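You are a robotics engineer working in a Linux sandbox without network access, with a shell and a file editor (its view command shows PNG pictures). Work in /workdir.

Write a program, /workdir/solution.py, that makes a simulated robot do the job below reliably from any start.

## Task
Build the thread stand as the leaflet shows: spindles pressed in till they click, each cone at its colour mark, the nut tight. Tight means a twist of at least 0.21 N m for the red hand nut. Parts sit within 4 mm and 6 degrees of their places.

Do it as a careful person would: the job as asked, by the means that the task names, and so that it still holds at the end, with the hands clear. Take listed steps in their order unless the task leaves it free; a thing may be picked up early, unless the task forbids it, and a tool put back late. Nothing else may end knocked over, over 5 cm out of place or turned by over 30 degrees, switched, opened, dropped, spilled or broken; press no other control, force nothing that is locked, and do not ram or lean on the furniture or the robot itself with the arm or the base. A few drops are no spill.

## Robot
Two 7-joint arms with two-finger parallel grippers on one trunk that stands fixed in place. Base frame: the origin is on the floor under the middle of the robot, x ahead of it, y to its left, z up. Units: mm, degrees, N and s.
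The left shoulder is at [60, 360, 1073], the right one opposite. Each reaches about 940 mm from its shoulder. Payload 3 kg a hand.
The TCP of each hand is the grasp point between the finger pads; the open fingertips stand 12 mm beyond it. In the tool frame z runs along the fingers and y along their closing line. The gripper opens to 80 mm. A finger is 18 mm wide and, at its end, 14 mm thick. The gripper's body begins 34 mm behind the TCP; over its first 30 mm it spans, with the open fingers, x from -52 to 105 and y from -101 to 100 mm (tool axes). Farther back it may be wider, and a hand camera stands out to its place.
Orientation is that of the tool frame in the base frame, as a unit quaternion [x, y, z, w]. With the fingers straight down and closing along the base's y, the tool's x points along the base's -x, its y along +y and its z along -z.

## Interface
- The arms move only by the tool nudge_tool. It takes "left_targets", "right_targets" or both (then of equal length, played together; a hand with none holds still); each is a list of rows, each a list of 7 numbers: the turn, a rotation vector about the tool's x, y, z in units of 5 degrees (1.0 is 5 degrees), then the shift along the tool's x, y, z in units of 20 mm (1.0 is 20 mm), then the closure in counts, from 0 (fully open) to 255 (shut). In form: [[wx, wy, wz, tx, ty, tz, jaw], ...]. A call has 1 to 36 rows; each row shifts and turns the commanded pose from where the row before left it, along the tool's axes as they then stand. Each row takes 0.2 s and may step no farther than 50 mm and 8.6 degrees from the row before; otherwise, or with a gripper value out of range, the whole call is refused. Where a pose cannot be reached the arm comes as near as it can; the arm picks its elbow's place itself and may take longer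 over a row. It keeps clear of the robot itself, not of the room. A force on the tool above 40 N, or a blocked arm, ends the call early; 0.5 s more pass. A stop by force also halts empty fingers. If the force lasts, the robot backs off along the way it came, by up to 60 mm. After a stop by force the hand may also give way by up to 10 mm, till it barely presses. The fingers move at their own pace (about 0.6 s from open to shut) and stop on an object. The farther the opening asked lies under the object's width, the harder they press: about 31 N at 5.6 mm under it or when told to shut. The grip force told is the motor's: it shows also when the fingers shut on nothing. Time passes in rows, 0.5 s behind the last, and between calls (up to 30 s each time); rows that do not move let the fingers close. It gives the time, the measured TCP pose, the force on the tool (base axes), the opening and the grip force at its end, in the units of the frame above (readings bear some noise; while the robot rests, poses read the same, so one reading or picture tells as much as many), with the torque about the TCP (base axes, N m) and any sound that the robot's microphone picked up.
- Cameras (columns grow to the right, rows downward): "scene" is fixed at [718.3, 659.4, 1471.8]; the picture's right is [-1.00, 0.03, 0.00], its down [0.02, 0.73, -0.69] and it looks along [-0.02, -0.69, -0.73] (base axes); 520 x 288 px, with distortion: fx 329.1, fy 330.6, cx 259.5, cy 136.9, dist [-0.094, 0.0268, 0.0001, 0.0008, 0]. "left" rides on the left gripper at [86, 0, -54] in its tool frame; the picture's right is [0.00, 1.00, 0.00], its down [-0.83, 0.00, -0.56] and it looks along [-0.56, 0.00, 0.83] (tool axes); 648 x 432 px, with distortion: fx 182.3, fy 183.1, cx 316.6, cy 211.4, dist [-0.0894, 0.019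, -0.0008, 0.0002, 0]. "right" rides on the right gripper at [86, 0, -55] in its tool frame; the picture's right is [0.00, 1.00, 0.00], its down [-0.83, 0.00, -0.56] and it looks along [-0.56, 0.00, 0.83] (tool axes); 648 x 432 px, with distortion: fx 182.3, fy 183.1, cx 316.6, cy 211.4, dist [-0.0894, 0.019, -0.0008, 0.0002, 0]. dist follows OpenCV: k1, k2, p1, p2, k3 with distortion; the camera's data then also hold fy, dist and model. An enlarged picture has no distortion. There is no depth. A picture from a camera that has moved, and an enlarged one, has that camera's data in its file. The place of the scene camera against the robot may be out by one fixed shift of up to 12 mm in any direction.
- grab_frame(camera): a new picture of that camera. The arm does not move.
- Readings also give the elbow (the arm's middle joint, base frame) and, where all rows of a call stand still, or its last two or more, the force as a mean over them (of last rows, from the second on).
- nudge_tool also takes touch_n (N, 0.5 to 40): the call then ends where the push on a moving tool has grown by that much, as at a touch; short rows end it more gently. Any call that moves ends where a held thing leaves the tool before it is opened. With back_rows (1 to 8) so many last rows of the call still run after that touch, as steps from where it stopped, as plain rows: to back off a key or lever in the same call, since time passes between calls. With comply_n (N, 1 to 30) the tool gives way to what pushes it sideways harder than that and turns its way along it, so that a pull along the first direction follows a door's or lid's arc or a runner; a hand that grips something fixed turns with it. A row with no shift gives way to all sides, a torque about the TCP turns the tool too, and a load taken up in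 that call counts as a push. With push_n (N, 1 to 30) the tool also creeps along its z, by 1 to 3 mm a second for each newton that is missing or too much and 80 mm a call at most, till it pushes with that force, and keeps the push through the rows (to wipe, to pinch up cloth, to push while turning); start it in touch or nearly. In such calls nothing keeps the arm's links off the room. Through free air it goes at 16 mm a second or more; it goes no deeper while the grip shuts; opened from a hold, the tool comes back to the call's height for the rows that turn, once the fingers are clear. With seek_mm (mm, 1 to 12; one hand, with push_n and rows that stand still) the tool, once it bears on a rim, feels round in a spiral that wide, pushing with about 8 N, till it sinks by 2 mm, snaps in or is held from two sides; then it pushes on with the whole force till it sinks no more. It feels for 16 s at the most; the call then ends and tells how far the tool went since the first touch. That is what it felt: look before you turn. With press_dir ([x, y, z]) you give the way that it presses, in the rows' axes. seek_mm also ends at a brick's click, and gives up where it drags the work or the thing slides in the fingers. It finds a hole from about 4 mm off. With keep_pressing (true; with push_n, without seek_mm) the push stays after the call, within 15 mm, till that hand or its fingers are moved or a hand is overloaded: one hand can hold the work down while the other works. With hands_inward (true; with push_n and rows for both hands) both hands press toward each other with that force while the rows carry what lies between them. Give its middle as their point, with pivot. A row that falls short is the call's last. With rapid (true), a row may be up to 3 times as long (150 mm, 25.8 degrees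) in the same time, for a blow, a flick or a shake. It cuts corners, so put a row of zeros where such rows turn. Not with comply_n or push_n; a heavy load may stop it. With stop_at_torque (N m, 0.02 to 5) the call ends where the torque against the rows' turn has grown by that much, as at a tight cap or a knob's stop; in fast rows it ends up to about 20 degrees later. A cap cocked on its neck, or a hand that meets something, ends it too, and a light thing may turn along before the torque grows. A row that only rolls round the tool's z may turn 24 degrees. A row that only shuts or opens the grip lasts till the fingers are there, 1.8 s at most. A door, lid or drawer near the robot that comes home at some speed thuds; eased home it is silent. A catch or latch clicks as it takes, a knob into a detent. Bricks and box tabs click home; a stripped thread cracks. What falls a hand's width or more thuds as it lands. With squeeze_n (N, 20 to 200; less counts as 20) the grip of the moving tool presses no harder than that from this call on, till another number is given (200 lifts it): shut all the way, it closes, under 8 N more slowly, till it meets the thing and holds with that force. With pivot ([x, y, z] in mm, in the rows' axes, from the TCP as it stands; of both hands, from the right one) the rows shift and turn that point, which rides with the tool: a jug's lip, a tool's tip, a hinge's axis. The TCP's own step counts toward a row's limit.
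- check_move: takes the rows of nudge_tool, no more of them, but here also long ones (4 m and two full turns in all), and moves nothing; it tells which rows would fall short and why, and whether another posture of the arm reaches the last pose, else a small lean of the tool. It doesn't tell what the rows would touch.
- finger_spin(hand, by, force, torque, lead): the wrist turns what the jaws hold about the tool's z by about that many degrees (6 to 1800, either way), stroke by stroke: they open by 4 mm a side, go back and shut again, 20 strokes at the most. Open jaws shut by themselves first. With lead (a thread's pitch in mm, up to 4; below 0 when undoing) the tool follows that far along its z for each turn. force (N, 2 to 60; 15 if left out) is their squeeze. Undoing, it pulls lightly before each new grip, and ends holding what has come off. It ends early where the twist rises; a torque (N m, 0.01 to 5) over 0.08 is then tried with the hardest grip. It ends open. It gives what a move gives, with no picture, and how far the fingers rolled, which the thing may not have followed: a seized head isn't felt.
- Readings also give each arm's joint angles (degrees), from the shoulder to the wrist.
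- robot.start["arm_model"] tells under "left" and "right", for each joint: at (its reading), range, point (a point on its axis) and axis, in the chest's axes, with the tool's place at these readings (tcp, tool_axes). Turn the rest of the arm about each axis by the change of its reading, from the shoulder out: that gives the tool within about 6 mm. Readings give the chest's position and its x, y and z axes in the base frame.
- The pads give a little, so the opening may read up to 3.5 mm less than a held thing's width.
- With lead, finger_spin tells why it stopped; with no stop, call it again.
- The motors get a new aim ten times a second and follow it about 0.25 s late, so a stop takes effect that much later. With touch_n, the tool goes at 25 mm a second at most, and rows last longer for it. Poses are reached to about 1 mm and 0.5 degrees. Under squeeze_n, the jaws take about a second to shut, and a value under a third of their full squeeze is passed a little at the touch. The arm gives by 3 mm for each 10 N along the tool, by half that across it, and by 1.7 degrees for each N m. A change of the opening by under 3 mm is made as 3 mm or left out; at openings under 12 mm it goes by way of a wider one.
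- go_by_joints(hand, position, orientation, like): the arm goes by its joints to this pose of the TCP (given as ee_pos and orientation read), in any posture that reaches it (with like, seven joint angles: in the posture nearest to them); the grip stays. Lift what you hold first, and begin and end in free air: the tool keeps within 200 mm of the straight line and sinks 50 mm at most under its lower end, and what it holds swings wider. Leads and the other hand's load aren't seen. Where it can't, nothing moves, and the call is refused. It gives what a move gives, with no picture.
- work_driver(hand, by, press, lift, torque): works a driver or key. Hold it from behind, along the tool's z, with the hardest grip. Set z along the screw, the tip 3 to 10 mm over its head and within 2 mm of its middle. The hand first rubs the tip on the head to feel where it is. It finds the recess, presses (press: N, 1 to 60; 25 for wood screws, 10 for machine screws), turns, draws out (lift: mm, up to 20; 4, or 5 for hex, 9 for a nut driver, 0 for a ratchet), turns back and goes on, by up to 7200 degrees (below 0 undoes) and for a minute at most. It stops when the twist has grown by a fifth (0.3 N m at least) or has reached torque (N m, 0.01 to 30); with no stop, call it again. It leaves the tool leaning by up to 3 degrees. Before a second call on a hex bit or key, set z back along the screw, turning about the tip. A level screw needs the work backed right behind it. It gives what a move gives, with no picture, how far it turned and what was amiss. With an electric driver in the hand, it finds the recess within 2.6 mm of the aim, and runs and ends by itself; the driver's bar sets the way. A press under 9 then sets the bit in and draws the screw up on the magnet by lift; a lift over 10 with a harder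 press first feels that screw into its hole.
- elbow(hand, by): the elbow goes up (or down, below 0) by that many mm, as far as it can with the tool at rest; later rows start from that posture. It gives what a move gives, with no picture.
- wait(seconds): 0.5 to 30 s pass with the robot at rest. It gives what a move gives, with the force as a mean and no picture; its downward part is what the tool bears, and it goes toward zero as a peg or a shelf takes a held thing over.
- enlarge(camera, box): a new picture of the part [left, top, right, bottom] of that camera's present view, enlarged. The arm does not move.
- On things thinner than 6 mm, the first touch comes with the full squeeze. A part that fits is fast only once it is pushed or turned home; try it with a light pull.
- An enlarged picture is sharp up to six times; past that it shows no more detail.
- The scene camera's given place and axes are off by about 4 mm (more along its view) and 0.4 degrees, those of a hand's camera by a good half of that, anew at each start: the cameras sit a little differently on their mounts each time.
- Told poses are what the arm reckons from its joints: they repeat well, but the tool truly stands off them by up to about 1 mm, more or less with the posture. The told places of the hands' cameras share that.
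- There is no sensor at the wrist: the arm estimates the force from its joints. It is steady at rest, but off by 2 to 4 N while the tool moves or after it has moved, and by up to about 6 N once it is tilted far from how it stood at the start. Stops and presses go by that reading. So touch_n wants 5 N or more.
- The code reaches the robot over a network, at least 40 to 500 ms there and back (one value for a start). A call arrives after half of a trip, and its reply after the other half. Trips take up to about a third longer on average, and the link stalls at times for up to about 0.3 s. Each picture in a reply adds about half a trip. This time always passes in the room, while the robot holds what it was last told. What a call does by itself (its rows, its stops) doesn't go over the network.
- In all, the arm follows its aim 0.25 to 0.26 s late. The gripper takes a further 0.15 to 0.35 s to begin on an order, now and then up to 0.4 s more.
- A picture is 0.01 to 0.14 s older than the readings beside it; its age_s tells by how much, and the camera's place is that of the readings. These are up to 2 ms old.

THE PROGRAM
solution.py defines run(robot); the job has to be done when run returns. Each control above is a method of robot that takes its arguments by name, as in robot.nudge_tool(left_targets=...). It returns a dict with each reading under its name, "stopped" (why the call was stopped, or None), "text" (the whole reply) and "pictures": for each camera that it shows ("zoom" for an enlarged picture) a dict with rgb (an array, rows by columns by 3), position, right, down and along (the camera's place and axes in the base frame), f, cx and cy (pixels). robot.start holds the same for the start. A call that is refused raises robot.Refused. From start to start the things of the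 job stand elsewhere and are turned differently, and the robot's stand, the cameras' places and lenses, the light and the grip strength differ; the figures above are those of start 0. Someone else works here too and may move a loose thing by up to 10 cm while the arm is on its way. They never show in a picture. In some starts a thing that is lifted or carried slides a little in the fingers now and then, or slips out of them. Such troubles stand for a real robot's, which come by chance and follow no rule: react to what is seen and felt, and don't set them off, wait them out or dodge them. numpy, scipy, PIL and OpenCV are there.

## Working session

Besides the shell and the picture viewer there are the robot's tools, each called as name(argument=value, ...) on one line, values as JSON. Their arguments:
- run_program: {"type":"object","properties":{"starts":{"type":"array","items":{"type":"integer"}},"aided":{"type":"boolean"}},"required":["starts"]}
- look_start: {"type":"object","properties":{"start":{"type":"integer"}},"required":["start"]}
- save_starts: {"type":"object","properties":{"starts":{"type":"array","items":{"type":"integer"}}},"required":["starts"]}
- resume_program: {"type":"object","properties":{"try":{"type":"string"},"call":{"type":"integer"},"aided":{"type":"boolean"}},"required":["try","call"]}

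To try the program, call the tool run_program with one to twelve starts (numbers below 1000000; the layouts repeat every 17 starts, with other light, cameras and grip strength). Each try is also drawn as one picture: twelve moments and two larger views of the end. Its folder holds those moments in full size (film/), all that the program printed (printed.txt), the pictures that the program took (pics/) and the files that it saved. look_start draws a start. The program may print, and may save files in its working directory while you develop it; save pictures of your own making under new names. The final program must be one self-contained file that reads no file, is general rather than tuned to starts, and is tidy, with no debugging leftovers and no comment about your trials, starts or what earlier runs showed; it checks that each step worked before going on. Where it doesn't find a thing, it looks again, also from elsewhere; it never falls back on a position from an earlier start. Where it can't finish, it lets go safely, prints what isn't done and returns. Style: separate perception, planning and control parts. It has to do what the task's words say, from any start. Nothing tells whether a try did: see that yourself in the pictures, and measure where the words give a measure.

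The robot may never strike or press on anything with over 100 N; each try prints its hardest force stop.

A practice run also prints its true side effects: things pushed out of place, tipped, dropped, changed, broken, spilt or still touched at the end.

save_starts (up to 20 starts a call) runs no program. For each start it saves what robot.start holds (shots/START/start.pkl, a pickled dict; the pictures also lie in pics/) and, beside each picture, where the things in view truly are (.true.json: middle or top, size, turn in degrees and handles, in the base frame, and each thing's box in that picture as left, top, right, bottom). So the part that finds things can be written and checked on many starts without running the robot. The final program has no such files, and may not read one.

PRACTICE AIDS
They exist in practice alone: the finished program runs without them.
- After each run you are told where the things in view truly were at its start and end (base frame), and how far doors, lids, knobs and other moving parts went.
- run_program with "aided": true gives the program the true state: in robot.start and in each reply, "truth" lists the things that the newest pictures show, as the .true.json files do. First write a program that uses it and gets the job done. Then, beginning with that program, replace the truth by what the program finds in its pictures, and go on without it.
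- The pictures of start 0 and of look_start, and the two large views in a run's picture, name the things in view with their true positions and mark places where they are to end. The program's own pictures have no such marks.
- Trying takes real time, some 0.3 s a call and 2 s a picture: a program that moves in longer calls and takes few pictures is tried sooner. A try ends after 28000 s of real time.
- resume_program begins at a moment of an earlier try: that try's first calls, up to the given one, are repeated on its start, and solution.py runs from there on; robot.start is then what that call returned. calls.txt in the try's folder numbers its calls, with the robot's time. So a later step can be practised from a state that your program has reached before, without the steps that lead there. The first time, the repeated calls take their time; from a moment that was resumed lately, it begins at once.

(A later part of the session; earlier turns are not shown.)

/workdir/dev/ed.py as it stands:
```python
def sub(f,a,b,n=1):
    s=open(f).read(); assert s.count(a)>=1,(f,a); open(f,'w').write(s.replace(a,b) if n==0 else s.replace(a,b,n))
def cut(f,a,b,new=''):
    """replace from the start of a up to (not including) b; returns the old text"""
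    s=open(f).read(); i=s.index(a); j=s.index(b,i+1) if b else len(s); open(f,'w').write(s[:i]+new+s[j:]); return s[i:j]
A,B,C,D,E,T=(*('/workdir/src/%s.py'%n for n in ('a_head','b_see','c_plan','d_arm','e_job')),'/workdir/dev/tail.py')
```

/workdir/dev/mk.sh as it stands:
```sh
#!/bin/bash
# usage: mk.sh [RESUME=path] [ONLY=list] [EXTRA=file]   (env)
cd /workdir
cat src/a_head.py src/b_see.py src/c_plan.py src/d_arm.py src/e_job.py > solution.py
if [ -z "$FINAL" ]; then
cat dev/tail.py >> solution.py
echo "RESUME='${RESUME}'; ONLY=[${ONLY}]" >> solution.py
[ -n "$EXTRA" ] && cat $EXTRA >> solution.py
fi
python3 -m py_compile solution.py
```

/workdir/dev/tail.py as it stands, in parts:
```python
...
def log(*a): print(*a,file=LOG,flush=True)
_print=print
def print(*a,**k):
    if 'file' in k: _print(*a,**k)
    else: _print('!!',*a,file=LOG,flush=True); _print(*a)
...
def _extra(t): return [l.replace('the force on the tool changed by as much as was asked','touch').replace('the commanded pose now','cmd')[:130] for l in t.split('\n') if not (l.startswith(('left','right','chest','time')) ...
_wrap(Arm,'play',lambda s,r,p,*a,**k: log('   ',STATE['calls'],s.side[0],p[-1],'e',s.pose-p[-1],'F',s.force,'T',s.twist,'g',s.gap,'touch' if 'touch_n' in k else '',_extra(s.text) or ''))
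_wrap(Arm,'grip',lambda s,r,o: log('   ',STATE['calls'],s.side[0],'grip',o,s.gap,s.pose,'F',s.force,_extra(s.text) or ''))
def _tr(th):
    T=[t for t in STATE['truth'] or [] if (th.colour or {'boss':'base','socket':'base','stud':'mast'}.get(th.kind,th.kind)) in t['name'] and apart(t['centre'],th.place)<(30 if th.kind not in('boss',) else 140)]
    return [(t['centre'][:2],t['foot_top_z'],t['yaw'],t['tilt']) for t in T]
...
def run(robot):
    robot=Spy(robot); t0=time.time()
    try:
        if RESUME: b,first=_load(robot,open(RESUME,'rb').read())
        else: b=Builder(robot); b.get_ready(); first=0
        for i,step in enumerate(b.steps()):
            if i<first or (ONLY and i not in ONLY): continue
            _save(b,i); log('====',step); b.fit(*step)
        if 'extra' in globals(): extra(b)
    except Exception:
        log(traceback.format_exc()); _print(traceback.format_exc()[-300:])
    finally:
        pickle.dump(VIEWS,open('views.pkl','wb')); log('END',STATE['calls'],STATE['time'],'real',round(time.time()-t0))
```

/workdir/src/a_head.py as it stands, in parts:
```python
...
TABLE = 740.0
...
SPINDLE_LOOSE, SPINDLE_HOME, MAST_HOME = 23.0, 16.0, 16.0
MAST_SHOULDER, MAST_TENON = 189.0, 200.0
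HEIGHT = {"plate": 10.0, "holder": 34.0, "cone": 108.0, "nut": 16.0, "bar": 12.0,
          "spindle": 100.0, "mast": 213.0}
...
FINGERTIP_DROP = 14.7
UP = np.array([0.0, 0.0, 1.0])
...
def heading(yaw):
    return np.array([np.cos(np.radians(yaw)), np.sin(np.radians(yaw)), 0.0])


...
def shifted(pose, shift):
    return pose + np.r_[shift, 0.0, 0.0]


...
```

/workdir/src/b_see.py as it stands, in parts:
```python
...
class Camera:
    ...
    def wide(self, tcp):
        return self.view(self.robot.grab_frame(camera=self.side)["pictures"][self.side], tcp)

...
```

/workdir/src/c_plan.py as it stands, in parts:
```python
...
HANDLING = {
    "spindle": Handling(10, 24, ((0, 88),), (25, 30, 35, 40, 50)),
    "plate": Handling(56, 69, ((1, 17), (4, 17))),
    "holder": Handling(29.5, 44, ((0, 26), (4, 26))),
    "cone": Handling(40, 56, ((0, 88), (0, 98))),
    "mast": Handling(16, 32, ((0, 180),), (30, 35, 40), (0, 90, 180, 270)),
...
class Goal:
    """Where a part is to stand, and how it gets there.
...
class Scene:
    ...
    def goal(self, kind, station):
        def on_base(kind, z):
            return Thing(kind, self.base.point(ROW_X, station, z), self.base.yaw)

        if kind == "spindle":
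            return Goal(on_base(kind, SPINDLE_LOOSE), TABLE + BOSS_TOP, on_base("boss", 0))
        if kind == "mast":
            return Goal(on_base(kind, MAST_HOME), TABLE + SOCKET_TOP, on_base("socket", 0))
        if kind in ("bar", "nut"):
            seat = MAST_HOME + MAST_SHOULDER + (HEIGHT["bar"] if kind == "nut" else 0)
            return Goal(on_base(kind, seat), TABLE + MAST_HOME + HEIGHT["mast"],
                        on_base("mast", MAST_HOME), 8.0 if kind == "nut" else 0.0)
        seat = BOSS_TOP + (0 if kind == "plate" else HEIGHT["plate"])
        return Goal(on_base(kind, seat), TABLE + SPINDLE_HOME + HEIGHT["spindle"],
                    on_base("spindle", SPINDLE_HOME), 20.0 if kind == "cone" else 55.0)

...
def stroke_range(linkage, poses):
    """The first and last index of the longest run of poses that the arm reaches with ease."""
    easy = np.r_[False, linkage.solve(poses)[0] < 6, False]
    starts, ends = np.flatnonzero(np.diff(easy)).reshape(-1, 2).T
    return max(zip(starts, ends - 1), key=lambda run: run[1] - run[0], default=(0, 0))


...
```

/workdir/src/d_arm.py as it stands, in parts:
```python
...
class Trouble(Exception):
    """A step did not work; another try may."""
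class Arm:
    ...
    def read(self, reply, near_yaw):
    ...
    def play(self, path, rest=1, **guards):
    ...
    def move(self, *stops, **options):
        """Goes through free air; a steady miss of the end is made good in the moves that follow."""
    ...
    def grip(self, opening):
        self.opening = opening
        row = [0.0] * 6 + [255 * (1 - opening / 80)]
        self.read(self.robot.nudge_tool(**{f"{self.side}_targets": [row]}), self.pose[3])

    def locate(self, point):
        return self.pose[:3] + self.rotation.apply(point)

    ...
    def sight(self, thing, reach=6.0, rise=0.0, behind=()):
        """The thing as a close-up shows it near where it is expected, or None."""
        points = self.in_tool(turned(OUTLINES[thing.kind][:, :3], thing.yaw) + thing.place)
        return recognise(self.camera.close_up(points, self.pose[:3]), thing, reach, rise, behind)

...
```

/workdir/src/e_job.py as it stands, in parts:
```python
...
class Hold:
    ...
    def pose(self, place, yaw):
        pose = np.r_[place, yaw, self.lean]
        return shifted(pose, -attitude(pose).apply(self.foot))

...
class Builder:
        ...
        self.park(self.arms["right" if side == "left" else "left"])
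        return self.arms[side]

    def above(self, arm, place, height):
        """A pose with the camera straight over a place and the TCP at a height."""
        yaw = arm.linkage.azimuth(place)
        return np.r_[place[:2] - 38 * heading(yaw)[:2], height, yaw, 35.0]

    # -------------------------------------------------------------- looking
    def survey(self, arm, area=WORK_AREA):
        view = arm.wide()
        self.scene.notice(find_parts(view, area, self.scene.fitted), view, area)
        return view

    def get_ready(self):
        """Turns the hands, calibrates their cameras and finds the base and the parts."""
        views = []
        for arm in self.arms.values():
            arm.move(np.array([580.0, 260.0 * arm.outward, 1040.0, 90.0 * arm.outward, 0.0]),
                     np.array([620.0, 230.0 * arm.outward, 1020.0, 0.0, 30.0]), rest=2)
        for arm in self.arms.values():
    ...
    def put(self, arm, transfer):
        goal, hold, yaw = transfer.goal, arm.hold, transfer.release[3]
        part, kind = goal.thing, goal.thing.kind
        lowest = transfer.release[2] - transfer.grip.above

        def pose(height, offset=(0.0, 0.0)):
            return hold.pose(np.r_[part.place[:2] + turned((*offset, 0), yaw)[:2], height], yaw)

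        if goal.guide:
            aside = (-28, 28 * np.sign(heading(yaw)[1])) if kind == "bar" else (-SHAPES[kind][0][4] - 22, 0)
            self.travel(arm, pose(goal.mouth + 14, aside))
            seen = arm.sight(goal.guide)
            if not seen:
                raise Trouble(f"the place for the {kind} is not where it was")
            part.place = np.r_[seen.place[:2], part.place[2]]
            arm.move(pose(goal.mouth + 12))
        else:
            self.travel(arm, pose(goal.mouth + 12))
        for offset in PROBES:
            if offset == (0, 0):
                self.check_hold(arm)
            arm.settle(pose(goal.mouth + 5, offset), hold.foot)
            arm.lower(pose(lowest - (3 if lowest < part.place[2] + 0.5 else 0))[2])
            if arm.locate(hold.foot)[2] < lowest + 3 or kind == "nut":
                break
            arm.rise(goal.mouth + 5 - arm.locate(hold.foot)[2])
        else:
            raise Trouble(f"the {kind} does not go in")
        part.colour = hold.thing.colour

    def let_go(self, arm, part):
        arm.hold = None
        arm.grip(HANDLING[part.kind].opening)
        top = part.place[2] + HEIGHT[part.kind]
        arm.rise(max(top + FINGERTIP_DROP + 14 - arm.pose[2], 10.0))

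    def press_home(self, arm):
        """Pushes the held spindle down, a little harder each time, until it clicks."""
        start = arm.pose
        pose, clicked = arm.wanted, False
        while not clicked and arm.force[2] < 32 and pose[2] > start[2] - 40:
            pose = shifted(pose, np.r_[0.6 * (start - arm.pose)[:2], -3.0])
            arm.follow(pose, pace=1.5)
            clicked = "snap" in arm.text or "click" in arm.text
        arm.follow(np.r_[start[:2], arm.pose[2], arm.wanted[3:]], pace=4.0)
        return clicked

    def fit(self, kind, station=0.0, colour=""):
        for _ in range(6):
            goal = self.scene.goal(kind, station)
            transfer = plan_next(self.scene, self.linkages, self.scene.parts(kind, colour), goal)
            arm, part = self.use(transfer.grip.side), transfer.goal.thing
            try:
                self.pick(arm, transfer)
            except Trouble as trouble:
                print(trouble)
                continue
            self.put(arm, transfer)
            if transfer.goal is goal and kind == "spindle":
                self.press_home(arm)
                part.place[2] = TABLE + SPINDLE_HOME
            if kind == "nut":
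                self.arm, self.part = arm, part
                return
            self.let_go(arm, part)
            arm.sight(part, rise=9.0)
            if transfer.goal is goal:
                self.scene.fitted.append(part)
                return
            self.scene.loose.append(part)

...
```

```bash
cd /workdir && python3 - <<'EOF'
import re
s=open('runs/017_start0/log.txt').read()
s=s.replace('\n   T',' ||').replace('.0,',',').replace('.0]',']')
print(re.sub(' +',' ',s)[:9000])
EOF
```

```text
 1 l grip 42 42.2 [806. 15.1 981.9 -54.6 30. ] F [-1.6 0.4 2.8] 
 2 l [809.9 12.7 975.5 40. 30.2] e [-5. -0.4 6.2 0.2 0.3] F [-0.1 0.2 1. ] T 0.06 g 42.2 
 3 l [809.9 12.7 975.5 40. 30.2] e [-0.7 0. 1.6 0.1 0.2] F [-1.9 -0.3 2.9] T -0.01 g 42.2 
 4 l [809.9 12.7 975.5 40. 30.2] e [-1. 0.1 0.3 0.1 0.2] F [-1.3 -0.6 2.6] T 0.05 g 42.2 
 5 l grip 0 28.6 [808.9 12.8 975.8 40.1 30.4] F [-1.3 -0.5 2.8] || [([811, 14, 862], -91, 0), ([811, 14, 952], 88, 0), ([811, 14, 966], -8, 0)]
 7 l [809.7 13.3 975.5 10. 30.2] e [-0.5 0.1 0.3 0.1 -0. ] F [-1. 2.4 0.9] T 0.02 g 28.6 || [([811, 13, 863], -93, 0), ([811, 14, 952], 87, 0), ([811, 13, 966], -38, 0)]
 9 l [809.8 14. 975.5 -20. 30.2] e [-0.5 -0.1 0.1 0.3 0. ] F [-1.2 0.2 1.6] T 0.17 g 28.6 || [([811, 13, 863], -92, 0), ([811, 13, 952], 87, 0), ([811, 13, 966], -68, 0)]
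 11 l [809.9 14.2 975.5 -30. 30.2] e [-0.6 -0.4 0. 0.1 -0.1] F [-1.4 -0.6 1.6] T 0.26 g 28.6 || [([811, 13, 863], -92, 0), ([811, 13, 952], 87, 0), ([811, 12, 966], -78, 0)]
 13 l [810.1 14.4 975.5 -40. 30.2] e [-0.8 -0.4 0. 0.1 0.1] F [0.9 0.9 0.7] T 0.2 g 28.6 || [([811, 13, 863], -92, 0), ([811, 13, 952], 87, 0), ([811, 12, 966], -88, 0)]
 15 l [810.3 14.5 975.5 -50. 30.2] e [-0.6 -0.4 0. 0.3 -0.1] F [-1.9 1.7 2.7] T 0.25 g 28.6 || [([811, 13, 863], -92, 0), ([811, 12, 952], 87, 0), ([811, 12, 966], -98, 0)]
 17 l grip 42 42.5 [809.8 14.2 975.5 -50.2 30.1] F [-2.2 0.1 2.4] 
 18 l [809.9 12.7 975.5 40. 30.2] e [ 0. -1.1 0.1 -0.2 -0.1] F [-1.2 1. 0.7] T 0.03 g 42.5 
 19 l [809.9 12.7 975.5 40. 30.2] e [-0.5 -0.9 -0.1 0.3 -0. ] F [-0.8 0. -0.3] T 0.03 g 42.5 
 20 l [809.9 12.7 975.5 40. 30.2] e [-0.5 -0.9 -0.1 0.3 -0. ] F [-0.7 0.1 -0.3] T 0.03 g 42.5 
 21 l [809.9 12.7 975.5 40. 30.2] e [-0.3 0.4 -0.2 -0.2 -0.1] F [-0.3 0.3 1.1] T -0.02 g 42.5 
 22 l [809.9 12.7 975.5 40. 30.2] e [-0.3 0.4 -0.3 -0.2 -0.1] F [-0.2 0.4 1.1] T -0.03 g 42.5 
 23 l grip 0 28.6 [809.6 12.3 975.6 39.8 30.2] F [-1. -0.1 1.9] || [([811, 13, 862], -92, 0), ([811, 14, 952], 87, 0), ([811, 13, 966], -98, 0)]
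 25 l [809.8 12.9 975.5 30. 30.2] e [-0.5 -0.7 0. 0.3 0.1] F [ 0.1 -0.4 1.2] T 0.19 g 28.6 || [([811, 13, 862], -93, 0), ([811, 13, 952], 86, 0), ([811, 13, 966], -107, 0)]
 27 l [809.7 13.1 975.5 20. 30.2] e [-0.5 -0.5 0. 0.5 0.3] F [-0.9 0.5 1. ] T 0.15 g 28.6 || [([811, 13, 862], -93, 0), ([811, 13, 952], 86, 0), ([811, 13, 966], -117, 0)]
 29 l [809.7 13.3 975.5 10. 30.2] e [-0.5 -0.6 0. 0.6 0.3] F [-0.2 0.5 2.6] T 0.35 g 28.4 || [([811, 13, 863], -93, 0), ([811, 13, 952], 86, 0), ([811, 13, 966], -126, 0)]
 31 l [809.7 13.5 975.5 0. 30.2] e [-0.5 -0.5 0.1 0.9 0.3] F [ 0. -0.2 1.8] T 0.53 g 28.6 || [([811, 13, 863], -94, 0), ([811, 13, 952], 86, 0), ([811, 13, 966], -133, 0)]
 33 l [809.7 13.8 975.5 -10. 30.2] e [-0.4 0. 0.1 0.7 0.2] F [-1.5 -0.4 1. ] T 0.47 g 28.6 || [([811, 13, 863], -94, 0), ([812, 13, 952], 86, 0), ([812, 13, 966], -140, 0)]
 35 l [809.8 14. 975.5 -20. 30.2] e [ 0. -0.1 0.1 0.8 0.4] F [-2.6 0.9 0.2] T 0.47 g 29.1 || [([811, 13, 863], -93, 0), ([811, 13, 952], 86, 0), ([811, 13, 966], -141, 0)]
 37 l [809.9 14.2 975.5 -30. 30.2] e [-0. -0.5 0.1 0.3 0. ] F [-1.7 -0.4 1.8] T 0.36 g 28.7 || [([811, 13, 863], -93, 0), ([811, 13, 952], 86, 0), ([811, 13, 966], -140, 0)]
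 39 l [810.1 14.4 975.5 -40. 30.2] e [-0.3 -0.5 0.1 0.9 0.2] F [1.6 0.7 2.2] T 0.46 g 28.6 || [([810, 13, 863], -94, 0), ([810, 14, 952], 86, 0), ([810, 13, 966], -141, 0)]
 41 l [810.3 14.5 975.5 -50. 30.2] e [-0.4 -0.4 0.2 0.6 -0.2] F [-1.1 -0.4 1.8] T 0.49 g 29.1 || [([811, 13, 863], -93, 0), ([811, 13, 952], 86, 0), ([811, 13, 966], -141, 0)]
 43 l grip 42 42.2 [810. 14.2 975.7 -49.9 29.9] F [-1.7 -0.9 2. ] 
 44 l [809.9 12.7 975.5 40. 30.2] e [-0.1 -1.7 0.3 0.1 0.1] F [-0.2 0.1 1. ] T 0.03 g 42.2 
 45 l [809.9 12.7 975.5 40. 30.2] e [-0.1 -0.3 0.4 0.1 0.1] F [ 1. -0.9 1.3] T 0.08 g 42.2 
 46 l [809.9 12.7 975.5 40. 30.2] e [-0.1 -0.3 0.1 0.1 0.1] F [ 1. -0.9 1.3] T 0.08 g 42.2 
 47 l grip 0 29.1 [809.5 13.2 975.4 40.2 30.1] F [-0.7 -1.2 2.2] || [([811, 14, 863], -92, 0), ([811, 14, 952], 88, 0), ([811, 14, 966], -140, 0)]
 49 l [809.8 12.9 975.5 30. 30.2] e [-0.4 0.3 -0.1 0.4 -0. ] F [ 0.1 0. -1. ] T 0.05 g 28.7 || [([811, 13, 862], -93, 0), ([811, 14, 952], 86, 0), ([811, 14, 966], -141, 0)]
 51 l [809.7 13.1 975.5 20. 30.2] e [-0.6 0.8 0.4 0.7 0.2] F [-0.6 -0.9 1.4] T 0.51 g 28.6 || [([811, 14, 863], -94, 0), ([811, 14, 952], 85, 0), ([811, 14, 966], -142, 0)]
 53 l [809.7 13.3 975.5 10. 30.2] e [-0.4 0.3 0.4 0.8 0.2] F [-1.6 -0.1 0.7] T 0.4 g 29.1 || [([811, 13, 862], -93, 0), ([811, 14, 952], 86, 0), ([811, 13, 966], -142, 0)]
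 55 l [809.7 13.5 975.5 0. 30.2] e [-0.5 0.4 0.4 0.4 -0. ] F [-1.6 -1.8 0.3] T 0.22 g 28.9 || [([811, 13, 862], -93, 0), ([811, 14, 952], 86, 0), ([811, 13, 966], -142, 0)]
 57 l [809.7 13.8 975.5 -10. 30.2] e [-0.1 0. 0.1 1. 0.1] F [-1.6 -1.5 1.1] T 0.55 g 28.6 || [([811, 13, 862], -94, 0), ([811, 14, 952], 85, 0), ([811, 13, 966], -143, 0)]
 59 l [809.8 14. 975.5 -20. 30.2] e [-0.5 0.1 0.1 0.7 0.3] F [ 0.1 -0.5 1.1] T 0.32 g 29.1 || [([811, 13, 863], -93, 0), ([811, 14, 952], 86, 0), ([810, 13, 966], -143, 0)]
 61 l [809.9 14.2 975.5 -30. 30.2] e [-0.1 0. 0.2 0.4 0.4] F [-2.3 -0.4 2.4] T 0.33 g 28.9 || [([811, 13, 862], -93, 0), ([811, 14, 952], 86, 0), ([811, 13, 966], -143, 0)]
 63 l [810.1 14.4 975.5 -40. 30.2] e [-0.3 0. 0.2 0.8 0.2] F [-0.7 0.6 1.5] T 0.56 g 28.4 || [([811, 13, 862], -94, 0), ([811, 14, 952], 85, 0), ([811, 13, 966], -144, 0)]
 65 l [810.3 14.5 975.5 -50. 30.2] e [-0.3 0.3 0.2 0.7 0.2] F [-0.2 -0.1 1.3] T 0.43 g 29.1 || [([811, 13, 862], -93, 0), ([811, 14, 952], 86, 0), ([811, 13, 966], -144, 0)]
 67 l grip 42 42.2 [810.2 14.9 975.6 -49.9 30.4] F [-0.2 0.1 1.4] 
 68 l [ 810.3 14.5 1005.6 -50. 30.2] e [-0.9 0.5 0.2 0.1 0.2] F [-0.7 -0.7 0.1] T 0.17 g 42.2 
 see 26 nut [811. 13.4 959. ] d [-0.1 0.4 -2.2] yaw 0.0 q 0.81 [([811, 13], [958, 974], -142, 0)]
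END 69 1176.9 real 191
```

```bash
cd /workdir && python3 - <<'EOF'
exec(open('/workdir/dev/ed.py').read())
sub(A,'MAST_SHOULDER, MAST_TENON = 189.0, 200.0','MAST_SHOULDER, MAST_TENON, BAR_SEAT = 189.0, 200.0, 190.0\nTHREAD_PITCH, TIGHT = 1.25, 0.21')
sub(C,'seat = MAST_HOME + MAST_SHOULDER + (','seat = MAST_HOME + BAR_SEAT + (')
sub(C,'''        return Goal(on_base(kind, seat), TABLE + SPINDLE_HOME + HEIGHT["spindle"],
                    on_base("spindle", SPINDLE_HOME), 20.0 if kind == "cone" else 55.0)''',
'''        guide = on_base("holder", seat) if kind == "cone" else on_base("spindle", SPINDLE_HOME)
        return Goal(on_base(kind, seat), TABLE + SPINDLE_HOME + HEIGHT["spindle"], guide,
                    20.0 if kind == "cone" else 55.0)''')
sub(E,'seen = arm.sight(goal.guide)','seen = arm.sight(goal.guide, 9.0, behind=self.spindles(goal.guide))')
sub(E,'    # -------------------------------------------------------------- looking\n','''    # -------------------------------------------------------------- looking
    def spindles(self, seen):
        return [thing for thing in self.scene.fitted if thing.kind == "spindle" != seen.kind]

''')
cut(E,'    def let_go(','    def press_home(','''    def let_go(self, arm, part, clear):
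        """Opens, rises over the height clear, and looks straight down on the part."""
        arm.hold = None
        arm.grip(HANDLING[part.kind].opening)
        over = arm.wanted.copy()
        over[2] = max(clear, part.place[2] + HEIGHT[part.kind], arm.pose[2] - 20) + FINGERTIP_DROP + 14
        arm.move(over, shifted(over, -25 * heading(over[3])), pace=12.0)
        return arm.sight(part, 6.0, 12.0, self.spindles(part))

    def tighten(self, arm, nut):
        """Turns the nut down stroke by stroke till the pads slip on it. Returns the twist felt."""
        hold, axis = arm.hold, self.scene.goal("nut", 0.0).thing.place
        yaws = arm.pose[3] + np.arange(-100, 101, 5.0)
        first, last = stroke_range(arm.linkage, np.array([hold.pose(axis + 8 * UP, yaw) for yaw in yaws]))
        height, travel, twists = arm.locate(hold.foot)[2], 0.0, [0.0, 0.0]
        while min(twists[-2:]) < 1.15 * TIGHT and travel < 9 * 360:
            stroke = np.linspace(arm.wanted[3], yaws[first], int((arm.wanted[3] - yaws[first]) / 8) + 2)
            place = np.r_[axis[:2], height - 2.5 * (travel < 500)]
            if not arm.play(np.array([hold.pose(place, yaw) for yaw in stroke[1:]]), rest=2):
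                raise Trouble("the nut could not be turned")
            loaded = arm.twist
            arm.grip(42.0)
            twists.append(loaded - arm.twist)
            travel += stroke[0] - stroke[-1]
            height = axis[2] + (3.5 if travel < 500 else 1.0)
            arm.move(hold.pose(np.r_[axis[:2], height], yaws[last]), turn_pace=8.4, rest=0)
            arm.grip(0.0)
        return twists

''')
cut(E,'            if kind == "nut":\n                self.arm','            if transfer.goal is goal:\n                self.scene.fitted','''            if kind == "nut" and transfer.goal is goal:
                print(np.round(self.tighten(arm, part), 2).tolist())
            self.let_go(arm, part, transfer.goal.mouth)
''')
sub(T,"s.gap,s.pose,'F',s.force,","s.gap,s.pose,'F',s.force,'T',s.twist,")
sub(T,"log(traceback.format_exc()); _print(traceback.format_exc()[-300:])","""log(traceback.format_exc()); _print(traceback.format_exc()[-100:])
        try:
            for a in b.arms.values(): a.wide()
            robot.grab_frame(camera='scene'); log([(t['name'],t['centre'],t['tilt']) for t in STATE['truth']])
        except Exception: pass""")
EOF
dev/mk.sh
```

```text
(no output)
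```

run_program(starts=[1,2,3,5], aided=true)

```text
start 1: the program ran to its end; ended at 187 s after 95 calls; force stops 0; side effects: ts spindle2 is still touched; picture: runs/018_start1/film.png
truly, at the start (base frame, mm): stand base middle [789.0, 7.0, 762.0], turned -91.0 degrees; black cone plate middle [577.0, -177.0, 745.0], turned -99.0 degrees; cone holder middle [609.0, 102.0, 757.0], turned -84.0 degrees; red thread cone middle [610.0, 306.0, 794.0], turned -113.0 degrees; black cone plate middle [623.0, -347.0, 745.0], turned -117.0 degrees; cone holder middle [682.0, 74.0, 757.0], turned -81.0 degrees; white thread cone middle [798.0, 247.0, 794.0], turned -89.0 degrees; black cone plate middle [659.0, -213.0, 745.0], turned -104.0 degrees; cone holder middle [694.0, -6.0, 757.0], turned -82.0 degrees; blue thread cone middle [767.0, 369.0, 794.0], turned -121.0 degrees; black cone plate middle [716.0, -306.0, 745.0], turned -121.0 degrees; cone holder middle [621.0, -65.0, 757.0], turned -95.0 degrees; yellow thread cone middle [699.0, 272.0, 794.0], turned -74.0 degrees; square mast middle [826.0, -203.0, 851.0], turned -79.0 degrees; thread guide bar middle [557.0, 11.0, 746.0], turned -87.0 degrees; spindle middle [835.0, -247.0, 795.0], turned -79.0 degrees
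truly, at the end (base frame, mm): stand base middle [789.0, 7.0, 762.0], turned -91.0 degrees; black cone plate middle [577.0, -177.0, 745.0], turned -99.0 degrees; cone holder middle [609.0, 102.0, 757.0], turned -84.0 degrees; red thread cone middle [610.0, 306.0, 794.0], turned -113.0 degrees; black cone plate middle [623.0, -347.0, 745.0], turned -117.0 degrees; cone holder middle [682.0, 74.0, 757.0], turned -81.0 degrees; white thread cone middle [798.0, 247.0, 794.0], turned -89.0 degrees; black cone plate middle [659.0, -213.0, 745.0], turned -104.0 degrees; cone holder middle [694.0, -6.0, 757.0], turned -82.0 degrees; blue thread cone middle [767.0, 369.0, 794.0], turned -121.0 degrees; black cone plate middle [716.0, -306.0, 745.0], turned -121.0 degrees; cone holder middle [621.0, -65.0, 757.0], turned -95.0 degrees; yellow thread cone middle [699.0, 272.0, 794.0], turned -74.0 degrees; square mast middle [826.0, -203.0, 851.0], turned -79.0 degrees; thread guide bar middle [557.0, 11.0, 746.0], turned -87.0 degrees; spindle middle [835.0, -247.0, 795.0], turned -79.0 degrees
 put
    raise Trouble(f"the {kind} does not go in")
<run_path>.Trouble: the spindle does not go in

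start 2: the program ran to its end; ended at 170 s after 94 calls; force stops 0; side effects: ts spindle2 is still touched; picture: runs/018_start2/film.png
truly, at the start (base frame, mm): stand base middle [777.0, 11.0, 762.0], turned -84.0 degrees; black cone plate middle [576.0, -209.0, 745.0], turned -101.0 degrees; cone holder middle [666.0, 103.0, 757.0], turned -100.0 degrees; red thread cone middle [603.0, 319.0, 794.0], turned -85.0 degrees; black cone plate middle [617.0, -327.0, 745.0], turned -99.0 degrees; cone holder middle [635.0, 45.0, 757.0], turned -87.0 degrees; white thread cone middle [791.0, 232.0, 794.0], turned -103.0 degrees; black cone plate middle [732.0, -203.0, 745.0], turned -94.0 degrees; cone holder middle [652.0, -40.0, 757.0], turned -65.0 degrees; blue thread cone middle [716.0, 315.0, 794.0], turned -104.0 degrees; black cone plate middle [750.0, -298.0, 745.0], turned -72.0 degrees; cone holder middle [638.0, -103.0, 757.0], turned -80.0 degrees; yellow thread cone middle [694.0, 225.0, 794.0], turned -92.0 degrees; square mast middle [875.0, -238.0, 851.0], turned -99.0 degrees; thread guide bar middle [574.0, 8.0, 746.0], turned -95.0 degrees; spindle middle [868.0, -283.0, 795.0], turned -99.0 degrees
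truly, at the end (base frame, mm): stand base middle [777.0, 11.0, 762.0], turned -84.0 degrees; black cone plate middle [576.0, -209.0, 745.0], turned -101.0 degrees; cone holder middle [666.0, 103.0, 757.0], turned -100.0 degrees; red thread cone middle [603.0, 319.0, 794.0], turned -85.0 degrees; black cone plate middle [617.0, -327.0, 745.0], turned -99.0 degrees; cone holder middle [635.0, 45.0, 757.0], turned -87.0 degrees; white thread cone middle [791.0, 232.0, 794.0], turned -103.0 degrees; black cone plate middle [732.0, -203.0, 745.0], turned -94.0 degrees; cone holder middle [652.0, -40.0, 757.0], turned -65.0 degrees; blue thread cone middle [716.0, 315.0, 794.0], turned -104.0 degrees; black cone plate middle [750.0, -298.0, 745.0], turned -72.0 degrees; cone holder middle [638.0, -103.0, 757.0], turned -80.0 degrees; yellow thread cone middle [694.0, 225.0, 794.0], turned -92.0 degrees; square mast middle [875.0, -238.0, 851.0], turned -99.0 degrees; thread guide bar middle [574.0, 8.0, 746.0], turned -95.0 degrees; spindle middle [868.0, -283.0, 795.0], turned -99.0 degrees
 put
    raise Trouble(f"the {kind} does not go in")
<run_path>.Trouble: the spindle does not go in

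start 3: the program ran to its end; ended at 186 s after 94 calls; force stops 0; side effects: ts spindle3 is still touched; picture: runs/018_start3/film.png
truly, at the start (base frame, mm): stand base middle [822.0, -3.0, 762.0], turned -96.0 degrees; black cone plate middle [579.0, -196.0, 745.0], turned -99.0 degrees; cone holder middle [711.0, 118.0, 757.0], turned -76.0 degrees; red thread cone middle [732.0, 315.0, 794.0], turned -83.0 degrees; black cone plate middle [645.0, -307.0, 745.0], turned -101.0 degrees; cone holder middle [676.0, 25.0, 757.0], turned -72.0 degrees; white thread cone middle [881.0, 246.0, 794.0], turned -69.0 degrees; black cone plate middle [750.0, -220.0, 745.0], turned -86.0 degrees; cone holder middle [681.0, -33.0, 757.0], turned -97.0 degrees; blue thread cone middle [881.0, 342.0, 794.0], turned -67.0 degrees; black cone plate middle [727.0, -315.0, 745.0], turned -94.0 degrees; cone holder middle [713.0, -130.0, 757.0], turned -91.0 degrees; yellow thread cone middle [779.0, 224.0, 794.0], turned -114.0 degrees; square mast middle [834.0, -248.0, 851.0], turned -91.0 degrees; thread guide bar middle [608.0, 19.0, 746.0], turned -84.0 degrees; spindle middle [833.0, -293.0, 795.0], turned -91.0 degrees
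truly, at the end (base frame, mm): stand base middle [822.0, -3.0, 762.0], turned -96.0 degrees; black cone plate middle [579.0, -196.0, 745.0], turned -99.0 degrees; cone holder middle [711.0, 118.0, 757.0], turned -76.0 degrees; red thread cone middle [732.0, 315.0, 794.0], turned -83.0 degrees; black cone plate middle [645.0, -307.0, 745.0], turned -101.0 degrees; cone holder middle [676.0, 25.0, 757.0], turned -72.0 degrees; white thread cone middle [881.0, 246.0, 794.0], turned -69.0 degrees; black cone plate middle [750.0, -220.0, 745.0], turned -86.0 degrees; cone holder middle [681.0, -33.0, 757.0], turned -97.0 degrees; blue thread cone middle [881.0, 342.0, 794.0], turned -67.0 degrees; black cone plate middle [727.0, -315.0, 745.0], turned -94.0 degrees; cone holder middle [713.0, -130.0, 757.0], turned -91.0 degrees; yellow thread cone middle [779.0, 224.0, 794.0], turned -114.0 degrees; square mast middle [834.0, -248.0, 851.0], turned -91.0 degrees; thread guide bar middle [608.0, 19.0, 746.0], turned -84.0 degrees; spindle middle [833.0, -293.0, 795.0], turned -91.0 degrees
 put
    raise Trouble(f"the {kind} does not go in")
<run_path>.Trouble: the spindle does not go in

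start 5: the program ran to its end; ended at 379 s after 190 calls; force stops 0; side effects: none; picture: runs/018_start5/film.png
truly, at the start (base frame, mm): stand base middle [779.0, 26.0, 762.0], turned -89.0 degrees; black cone plate middle [591.0, -207.0, 745.0], turned -108.0 degrees; cone holder middle [637.0, 85.0, 757.0], turned -98.0 degrees; red thread cone middle [712.0, 317.0, 794.0], turned -122.0 degrees; black cone plate middle [611.0, -326.0, 745.0], turned -71.0 degrees; cone holder middle [660.0, 24.0, 757.0], turned -96.0 degrees; white thread cone middle [843.0, 251.0, 794.0], turned -101.0 degrees; black cone plate middle [708.0, -222.0, 745.0], turned -94.0 degrees; cone holder middle [655.0, -45.0, 757.0], turned -83.0 degrees; blue thread cone middle [924.0, 318.0, 794.0], turned -71.0 degrees; black cone plate middle [770.0, -322.0, 745.0], turned -98.0 degrees; cone holder middle [623.0, -127.0, 757.0], turned -105.0 degrees; yellow thread cone middle [697.0, 235.0, 794.0], turned -94.0 degrees; square mast middle [850.0, -264.0, 851.0], turned -83.0 degrees; thread guide bar middle [559.0, 27.0, 746.0], turned -94.0 degrees; spindle middle [855.0, -308.0, 795.0], turned -83.0 degrees
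truly, at the end (base frame, mm): stand base middle [779.0, 26.0, 762.0], turned -89.0 degrees; black cone plate middle [784.0, 150.0, 777.0], turned -117.0 degrees; cone holder middle [637.0, 85.0, 757.0], turned -98.0 degrees; red thread cone middle [712.0, 317.0, 794.0], turned -122.0 degrees; black cone plate middle [611.0, -326.0, 745.0], turned -71.0 degrees; cone holder middle [660.0, 24.0, 757.0], turned -96.0 degrees; white thread cone middle [843.0, 251.0, 794.0], turned -101.0 degrees; black cone plate middle [708.0, -222.0, 745.0], turned -94.0 degrees; cone holder middle [655.0, -45.0, 757.0], turned -83.0 degrees; blue thread cone middle [924.0, 318.0, 794.0], turned -71.0 degrees; black cone plate middle [771.0, -320.0, 745.0], turned -100.0 degrees; cone holder middle [623.0, -127.0, 757.0], turned -105.0 degrees; yellow thread cone middle [697.0, 235.0, 794.0], turned -94.0 degrees; square mast middle [850.0, -264.0, 851.0], turned -83.0 degrees; thread guide bar middle [559.0, 27.0, 746.0], turned -94.0 degrees; spindle middle [790.0, -98.0, 806.0], turned -117.0 degrees
aise Trouble("the hand was stopped on its way")
<run_path>.Trouble: the hand was stopped on its way
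```

```bash
cd /workdir; for d in runs/018_*; do echo $d; grep -E "^END|!!|Trouble|Error" $d/log.txt | cut -c1-250; done
```

```text
runs/018_start1
    raise Trouble(f"the {kind} does not go in")
<run_path>.Trouble: the spindle does not go in
END 95 185.7 real 131
runs/018_start2
    raise Trouble(f"the {kind} does not go in")
<run_path>.Trouble: the spindle does not go in
END 94 169.7 real 122
runs/018_start3
    raise Trouble(f"the {kind} does not go in")
<run_path>.Trouble: the spindle does not go in
END 94 184.9 real 128
runs/018_start5
    raise Trouble("the hand was stopped on its way")
<run_path>.Trouble: the hand was stopped on its way
END 190 378.2 real 268
```

```bash
cd /workdir && cat > dev/lg.sh <<'EOF'
#!/bin/bash
# lg.sh RUN_start PATTERN N : N lines from the last match of PATTERN
f=/workdir/runs/$1/log.txt; n=$(grep -n -E "$2" $f | tail -1 | cut -d: -f1)
sed -n "$n,$((n+${3:-30}))p" $f | sed -E "s/  +/ /g; s/\[ /[/g; s/ \]/]/g; s/\(right hand\)|\(left hand\)//; s/; cmd lies on the row's line.*//; s/\.0([],])/\1/g" | cut -c1-${W:-170}
EOF
chmod +x dev/lg.sh; dev/lg.sh 018_start1 "^PICK" 26; echo; dev/lg.sh 018_start3 "^PICK" 20 | tail -12; echo;  dev/lg.sh 018_start5 "^PICK" 16
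```

```text
PICK spindle [852.6 -333.9 745.] Grip(side='right', lean=25, behind=0, above=88) [852.6 -333.9 833. -40. 25.] -> [798.1 58.8 851. 29. 25.]
 46 r grip 24 24.0 [779.7 116.8 884.9 34. 49.2] F [1.6 -1.8 0.8] T -0.07 
 47 r [852.6 -333.9 873.7 -40. 25.] e [-0.8 1.2 0.5 -0.1 -0.] F [0.7 0. 0.3] T -0.17 g 24.0 
 survey 15 p4 h4 s3 c4 n1 b1 m1
 see 16 spindle [852.6 -333.9 745.] d [-0.8 -0.7 0.] yaw 0.0 q 0.75 []
 50 r [851.9 -334.6 873.7 -40. 25.] e [0.3 0.5 0.7 -0.1 -0.] F [0.3 0. 0.5] T -0.15 g 24.0 
 51 r [851.9 -334.6 833. -40. 25.] e [0. 0.1 0.2 -0.1 -0.] F [0.1 -0.4 1.1] T -0.16 g 24.0 touch 
 52 r grip 0.0 9.2 [851.9 -334.5 833.2 -40.1 25.] F [0.1 -0.5 1.1] T -0.14 
 53 r [851.9 -334.6 878.2 -40. 25.] e [0. -0.3 -0.1 -0.1 -0.] F [0.6 -1. -0.6] T -0.05 g 9.2 
 54 r [774.5 45.7 874.2 29. 25.] e [-0.6 0. -0.8 -0.2 -0.] F [0.1 -0.1 0.5] T -0.26 g 9.2 
 see 17 boss [798.1 58.8 740.] d [0.4 0.2 0.] yaw -1.0 q 0.70 [([789, 7], [740, 784], -91, 0)]
 56 r [798.5 59. 872.2 29. 25.] e [-0.3 0.3 -0.3 -0.1 -0.3] F [0.4 0.3 1.3] T -0.19 g 9.2 
 see 18 spindle [0.1 -0. -88.2] d [0.1 0.1 0.] yaw 40.0 q 0.76 []
 see 19 spindle foot [0.2 0.1 -88.2] d [4. -0.1 0.] yaw 0.0 q 0.90 []
 59 r [797.9 58.8 865.3 29. 22.7] e [-0.5 0.2 -0.2 -0. 0.2] F [0.4 -0.6 1.5] T -0.16 g 9.2 
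 60 r [797.9 58.8 848.3 29. 22.7] e [-0. 0.4 11.8 0. -0.1] F [-0.2 -1.3 1.8] T -0.09 g 9.2 touch ["stopped in row 6 : touch
 61 r [797.9 58.8 848.3 29. 22.7] e [-0. 0.4 11.8 0. -0.1] F [-0.2 -1.4 1.7] T -0.19 g 9.2 touch ["stopped in row 4 : touch
 62 r [797.9 58.8 865.3 29. 22.7] e [-0.1 0.3 -0.1 0. -0.1] F [0.9 -0.5 0.1] T -0.22 g 9.2 
 see 20 spindle [0.6 -0.1 -88.3] d [0. 0.1 0.] yaw 40.0 q 0.67 []
 see 21 spindle foot [0.7 0.1 -88.3] d [2.2 -0.2 0.] yaw 0.0 q 0.90 []
 65 r [797.6 58.7 865.3 29. 21.4] e [-0. -0.3 -0.1 -0.1 -0.2] F [1.1 0.4 0.2] T -0.17 g 9.2 
 66 r [797.6 58.7 848.3 29. 21.4] e [0.3 -0.3 11.6 0. -0.2] F [0.3 -0.6 1.2] T -0.16 g 9.2 touch ["stopped in row 5 : touch
 67 r [797.6 58.7 848.3 29. 21.4] e [0.4 -0.3 11.6 0. -0.3] F [-0.1 -0.8 1.4] T -0.19 g 9.2 touch ["stopped in row 4 : touch
 68 r [797.6 58.7 865.3 29. 21.4] e [0.3 -0.3 -0.1 -0.1 -0.3] F [0.2 -0.6 0.2] T -0.15 g 9.2 
 69 r [798.8 59.3 865.3 29. 21.4] e [0.1 0.2 0.2 0.4 -0.] F [0.4 -1.4 -0.1] T -0.04 g 9.2 
 70 r [798.8 59.3 848.3 29. 21.4] e [0.3 -0. 11.8 0.1 0.2] F [-0.4 -0.6 0.4] T -0.12 g 9.2 touch ["stopped in row 5 : touch
 71 r [798.8 59.3 848.3 29. 21.4] e [0.3 -0.4 11.8 0.2 0.5] F [-1. -0.7 1.] T -0.24 g 9.2 touch ["stopped in row 4 : touch

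 52 l [835.4 47.8 896.8 -20.5 25.] e [0.2 -0.4 0.7 -0.3 -0.] F [-0.4 -0.9 -1.6] T -0.19 g 9.4 
 53 l [816.7 126.9 874.7 -15.5 25.] e [0.1 0.1 -0.1 -0.1 0.1] F [-1.1 -0.8 -2.] T -0.05 g 9.4 
 see 17 boss [842.4 119.8 740.] d [-0.1 -0.8 0.] yaw -5.5 q 0.64 [([822, -3], [740, 784], -96, 0)]
 55 l [842.6 118.9 872.7 -15.5 25.] e [0.1 -0.2 -0.5 -0.1 0.1] F [0.7 -1.6 -2.7] T -0.26 g 9.4 
 see 18 spindle [-0.4 -0. -88.7] d [-0.3 -0. 0.] yaw 15.0 q 0.74 []
 see 19 spindle foot [-0.6 -0. -88.7] d [3.9 0.2 0.] yaw 0.0 q 0.87 []
 58 l [842.4 118.8 865.8 -15.5 22.8] e [-0.2 0. -0.2 0. 0.1] F [-0.9 -1.4 -2.1] T -0.13 g 9.4 
 59 l [842.4 118.8 848.8 -15.5 22.8] e [0. -0.3 12.2 0. 0.1] F [-1.3 -1.7 -1.3] T -0.07 g 9.4 touch ["stopped in row 5 : touch
 60 l [842.4 118.8 848.8 -15.5 22.8] e [0.3 -0.3 12.2 0. 0.1] F [-1.9 -1.4 -0.7] T -0.07 g 9.4 touch ["stopped in row 3 : touch
 61 l [842.4 118.8 865.8 -15.5 22.8] e [0.1 -0.2 -0.3 0. 0.3] F [-0.3 -1.7 -2.4] T -0.25 g 9.4 
 see 20 spindle [-0.2 0.2 -88.8] d [0.1 -0.2 0.] yaw 15.0 q 0.72 []
 see 21 spindle foot [-0.1 -0. -88.8] d [1.5 0.6 0.] yaw 0.0 q 0.89 []

PICK plate [764. -316.1 740.] Grip(side='right', lean=35, behind=1, above=17) [763. -316.2 757. 5. 35.] -> [784.5 78. 819.1 1.2 35.]
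 179 r grip 69 69.2 [481. -439.3 1061.6 0.2 20.1] F [-0.4 -0.8 0.] T 0.32 
 180 r [763. -316.2 778.7 5. 35.] e [1.2 0.5 -0.1 0.2 -0.1] F [0.3 -0.5 0.5] T 0.09 g 69.2 
 survey 40 p3 h4 s0 c4 n1 b1 m1
 see 41 plate [770.4 -320.6 740.] d [-0.2 -0.4 0.] yaw 0.0 q 0.81 [([770, -322], [740, 750], -98, 0)]
 183 r [769.2 -321.1 778.7 5. 35.] e [0.1 0.6 0.4 0.2 -0.1] F [-0.7 -0.5 0.3] T 0.09 g 69.2 
 184 r [769.2 -321.1 757. 5. 35.] e [0.2 -0.2 -0.4 0.2 0.1] F [-0.8 0.4 1.1] T 0.1 g 69.2 touch 
 185 r grip 0.0 53.6 [769.5 -321.3 756.6 5.2 35.1] F [-0.7 0.3 1.1] T 0.07 
 186 r [769.2 -321.1 766.6 5. 35.] e [0.7 -0. -0.3 0.2 0.1] F [0.7 -0.8 0.] T 0.31 g 53.6 
 187 r [734.6 76.9 886.6 1.2 35.1] e [34.8 -398.4 -33.5 3.8 0.2] F [-0.1 0.5 0.5] T 0.1 g 0.0 ['stopped in row 4 : the held thing left the tool; the commanded pose is now
Traceback (most recent call last):
 File "solution.py", line 1261, in run
 _save(b,i); log('====',step); b.fit(*step)
 ~~~~~^^^^^^^
 File "solution.py", line 1162, in fit
 self.put(arm, transfer)
 ~~~~~~~~^^^^^^^^^^^^^^^
```

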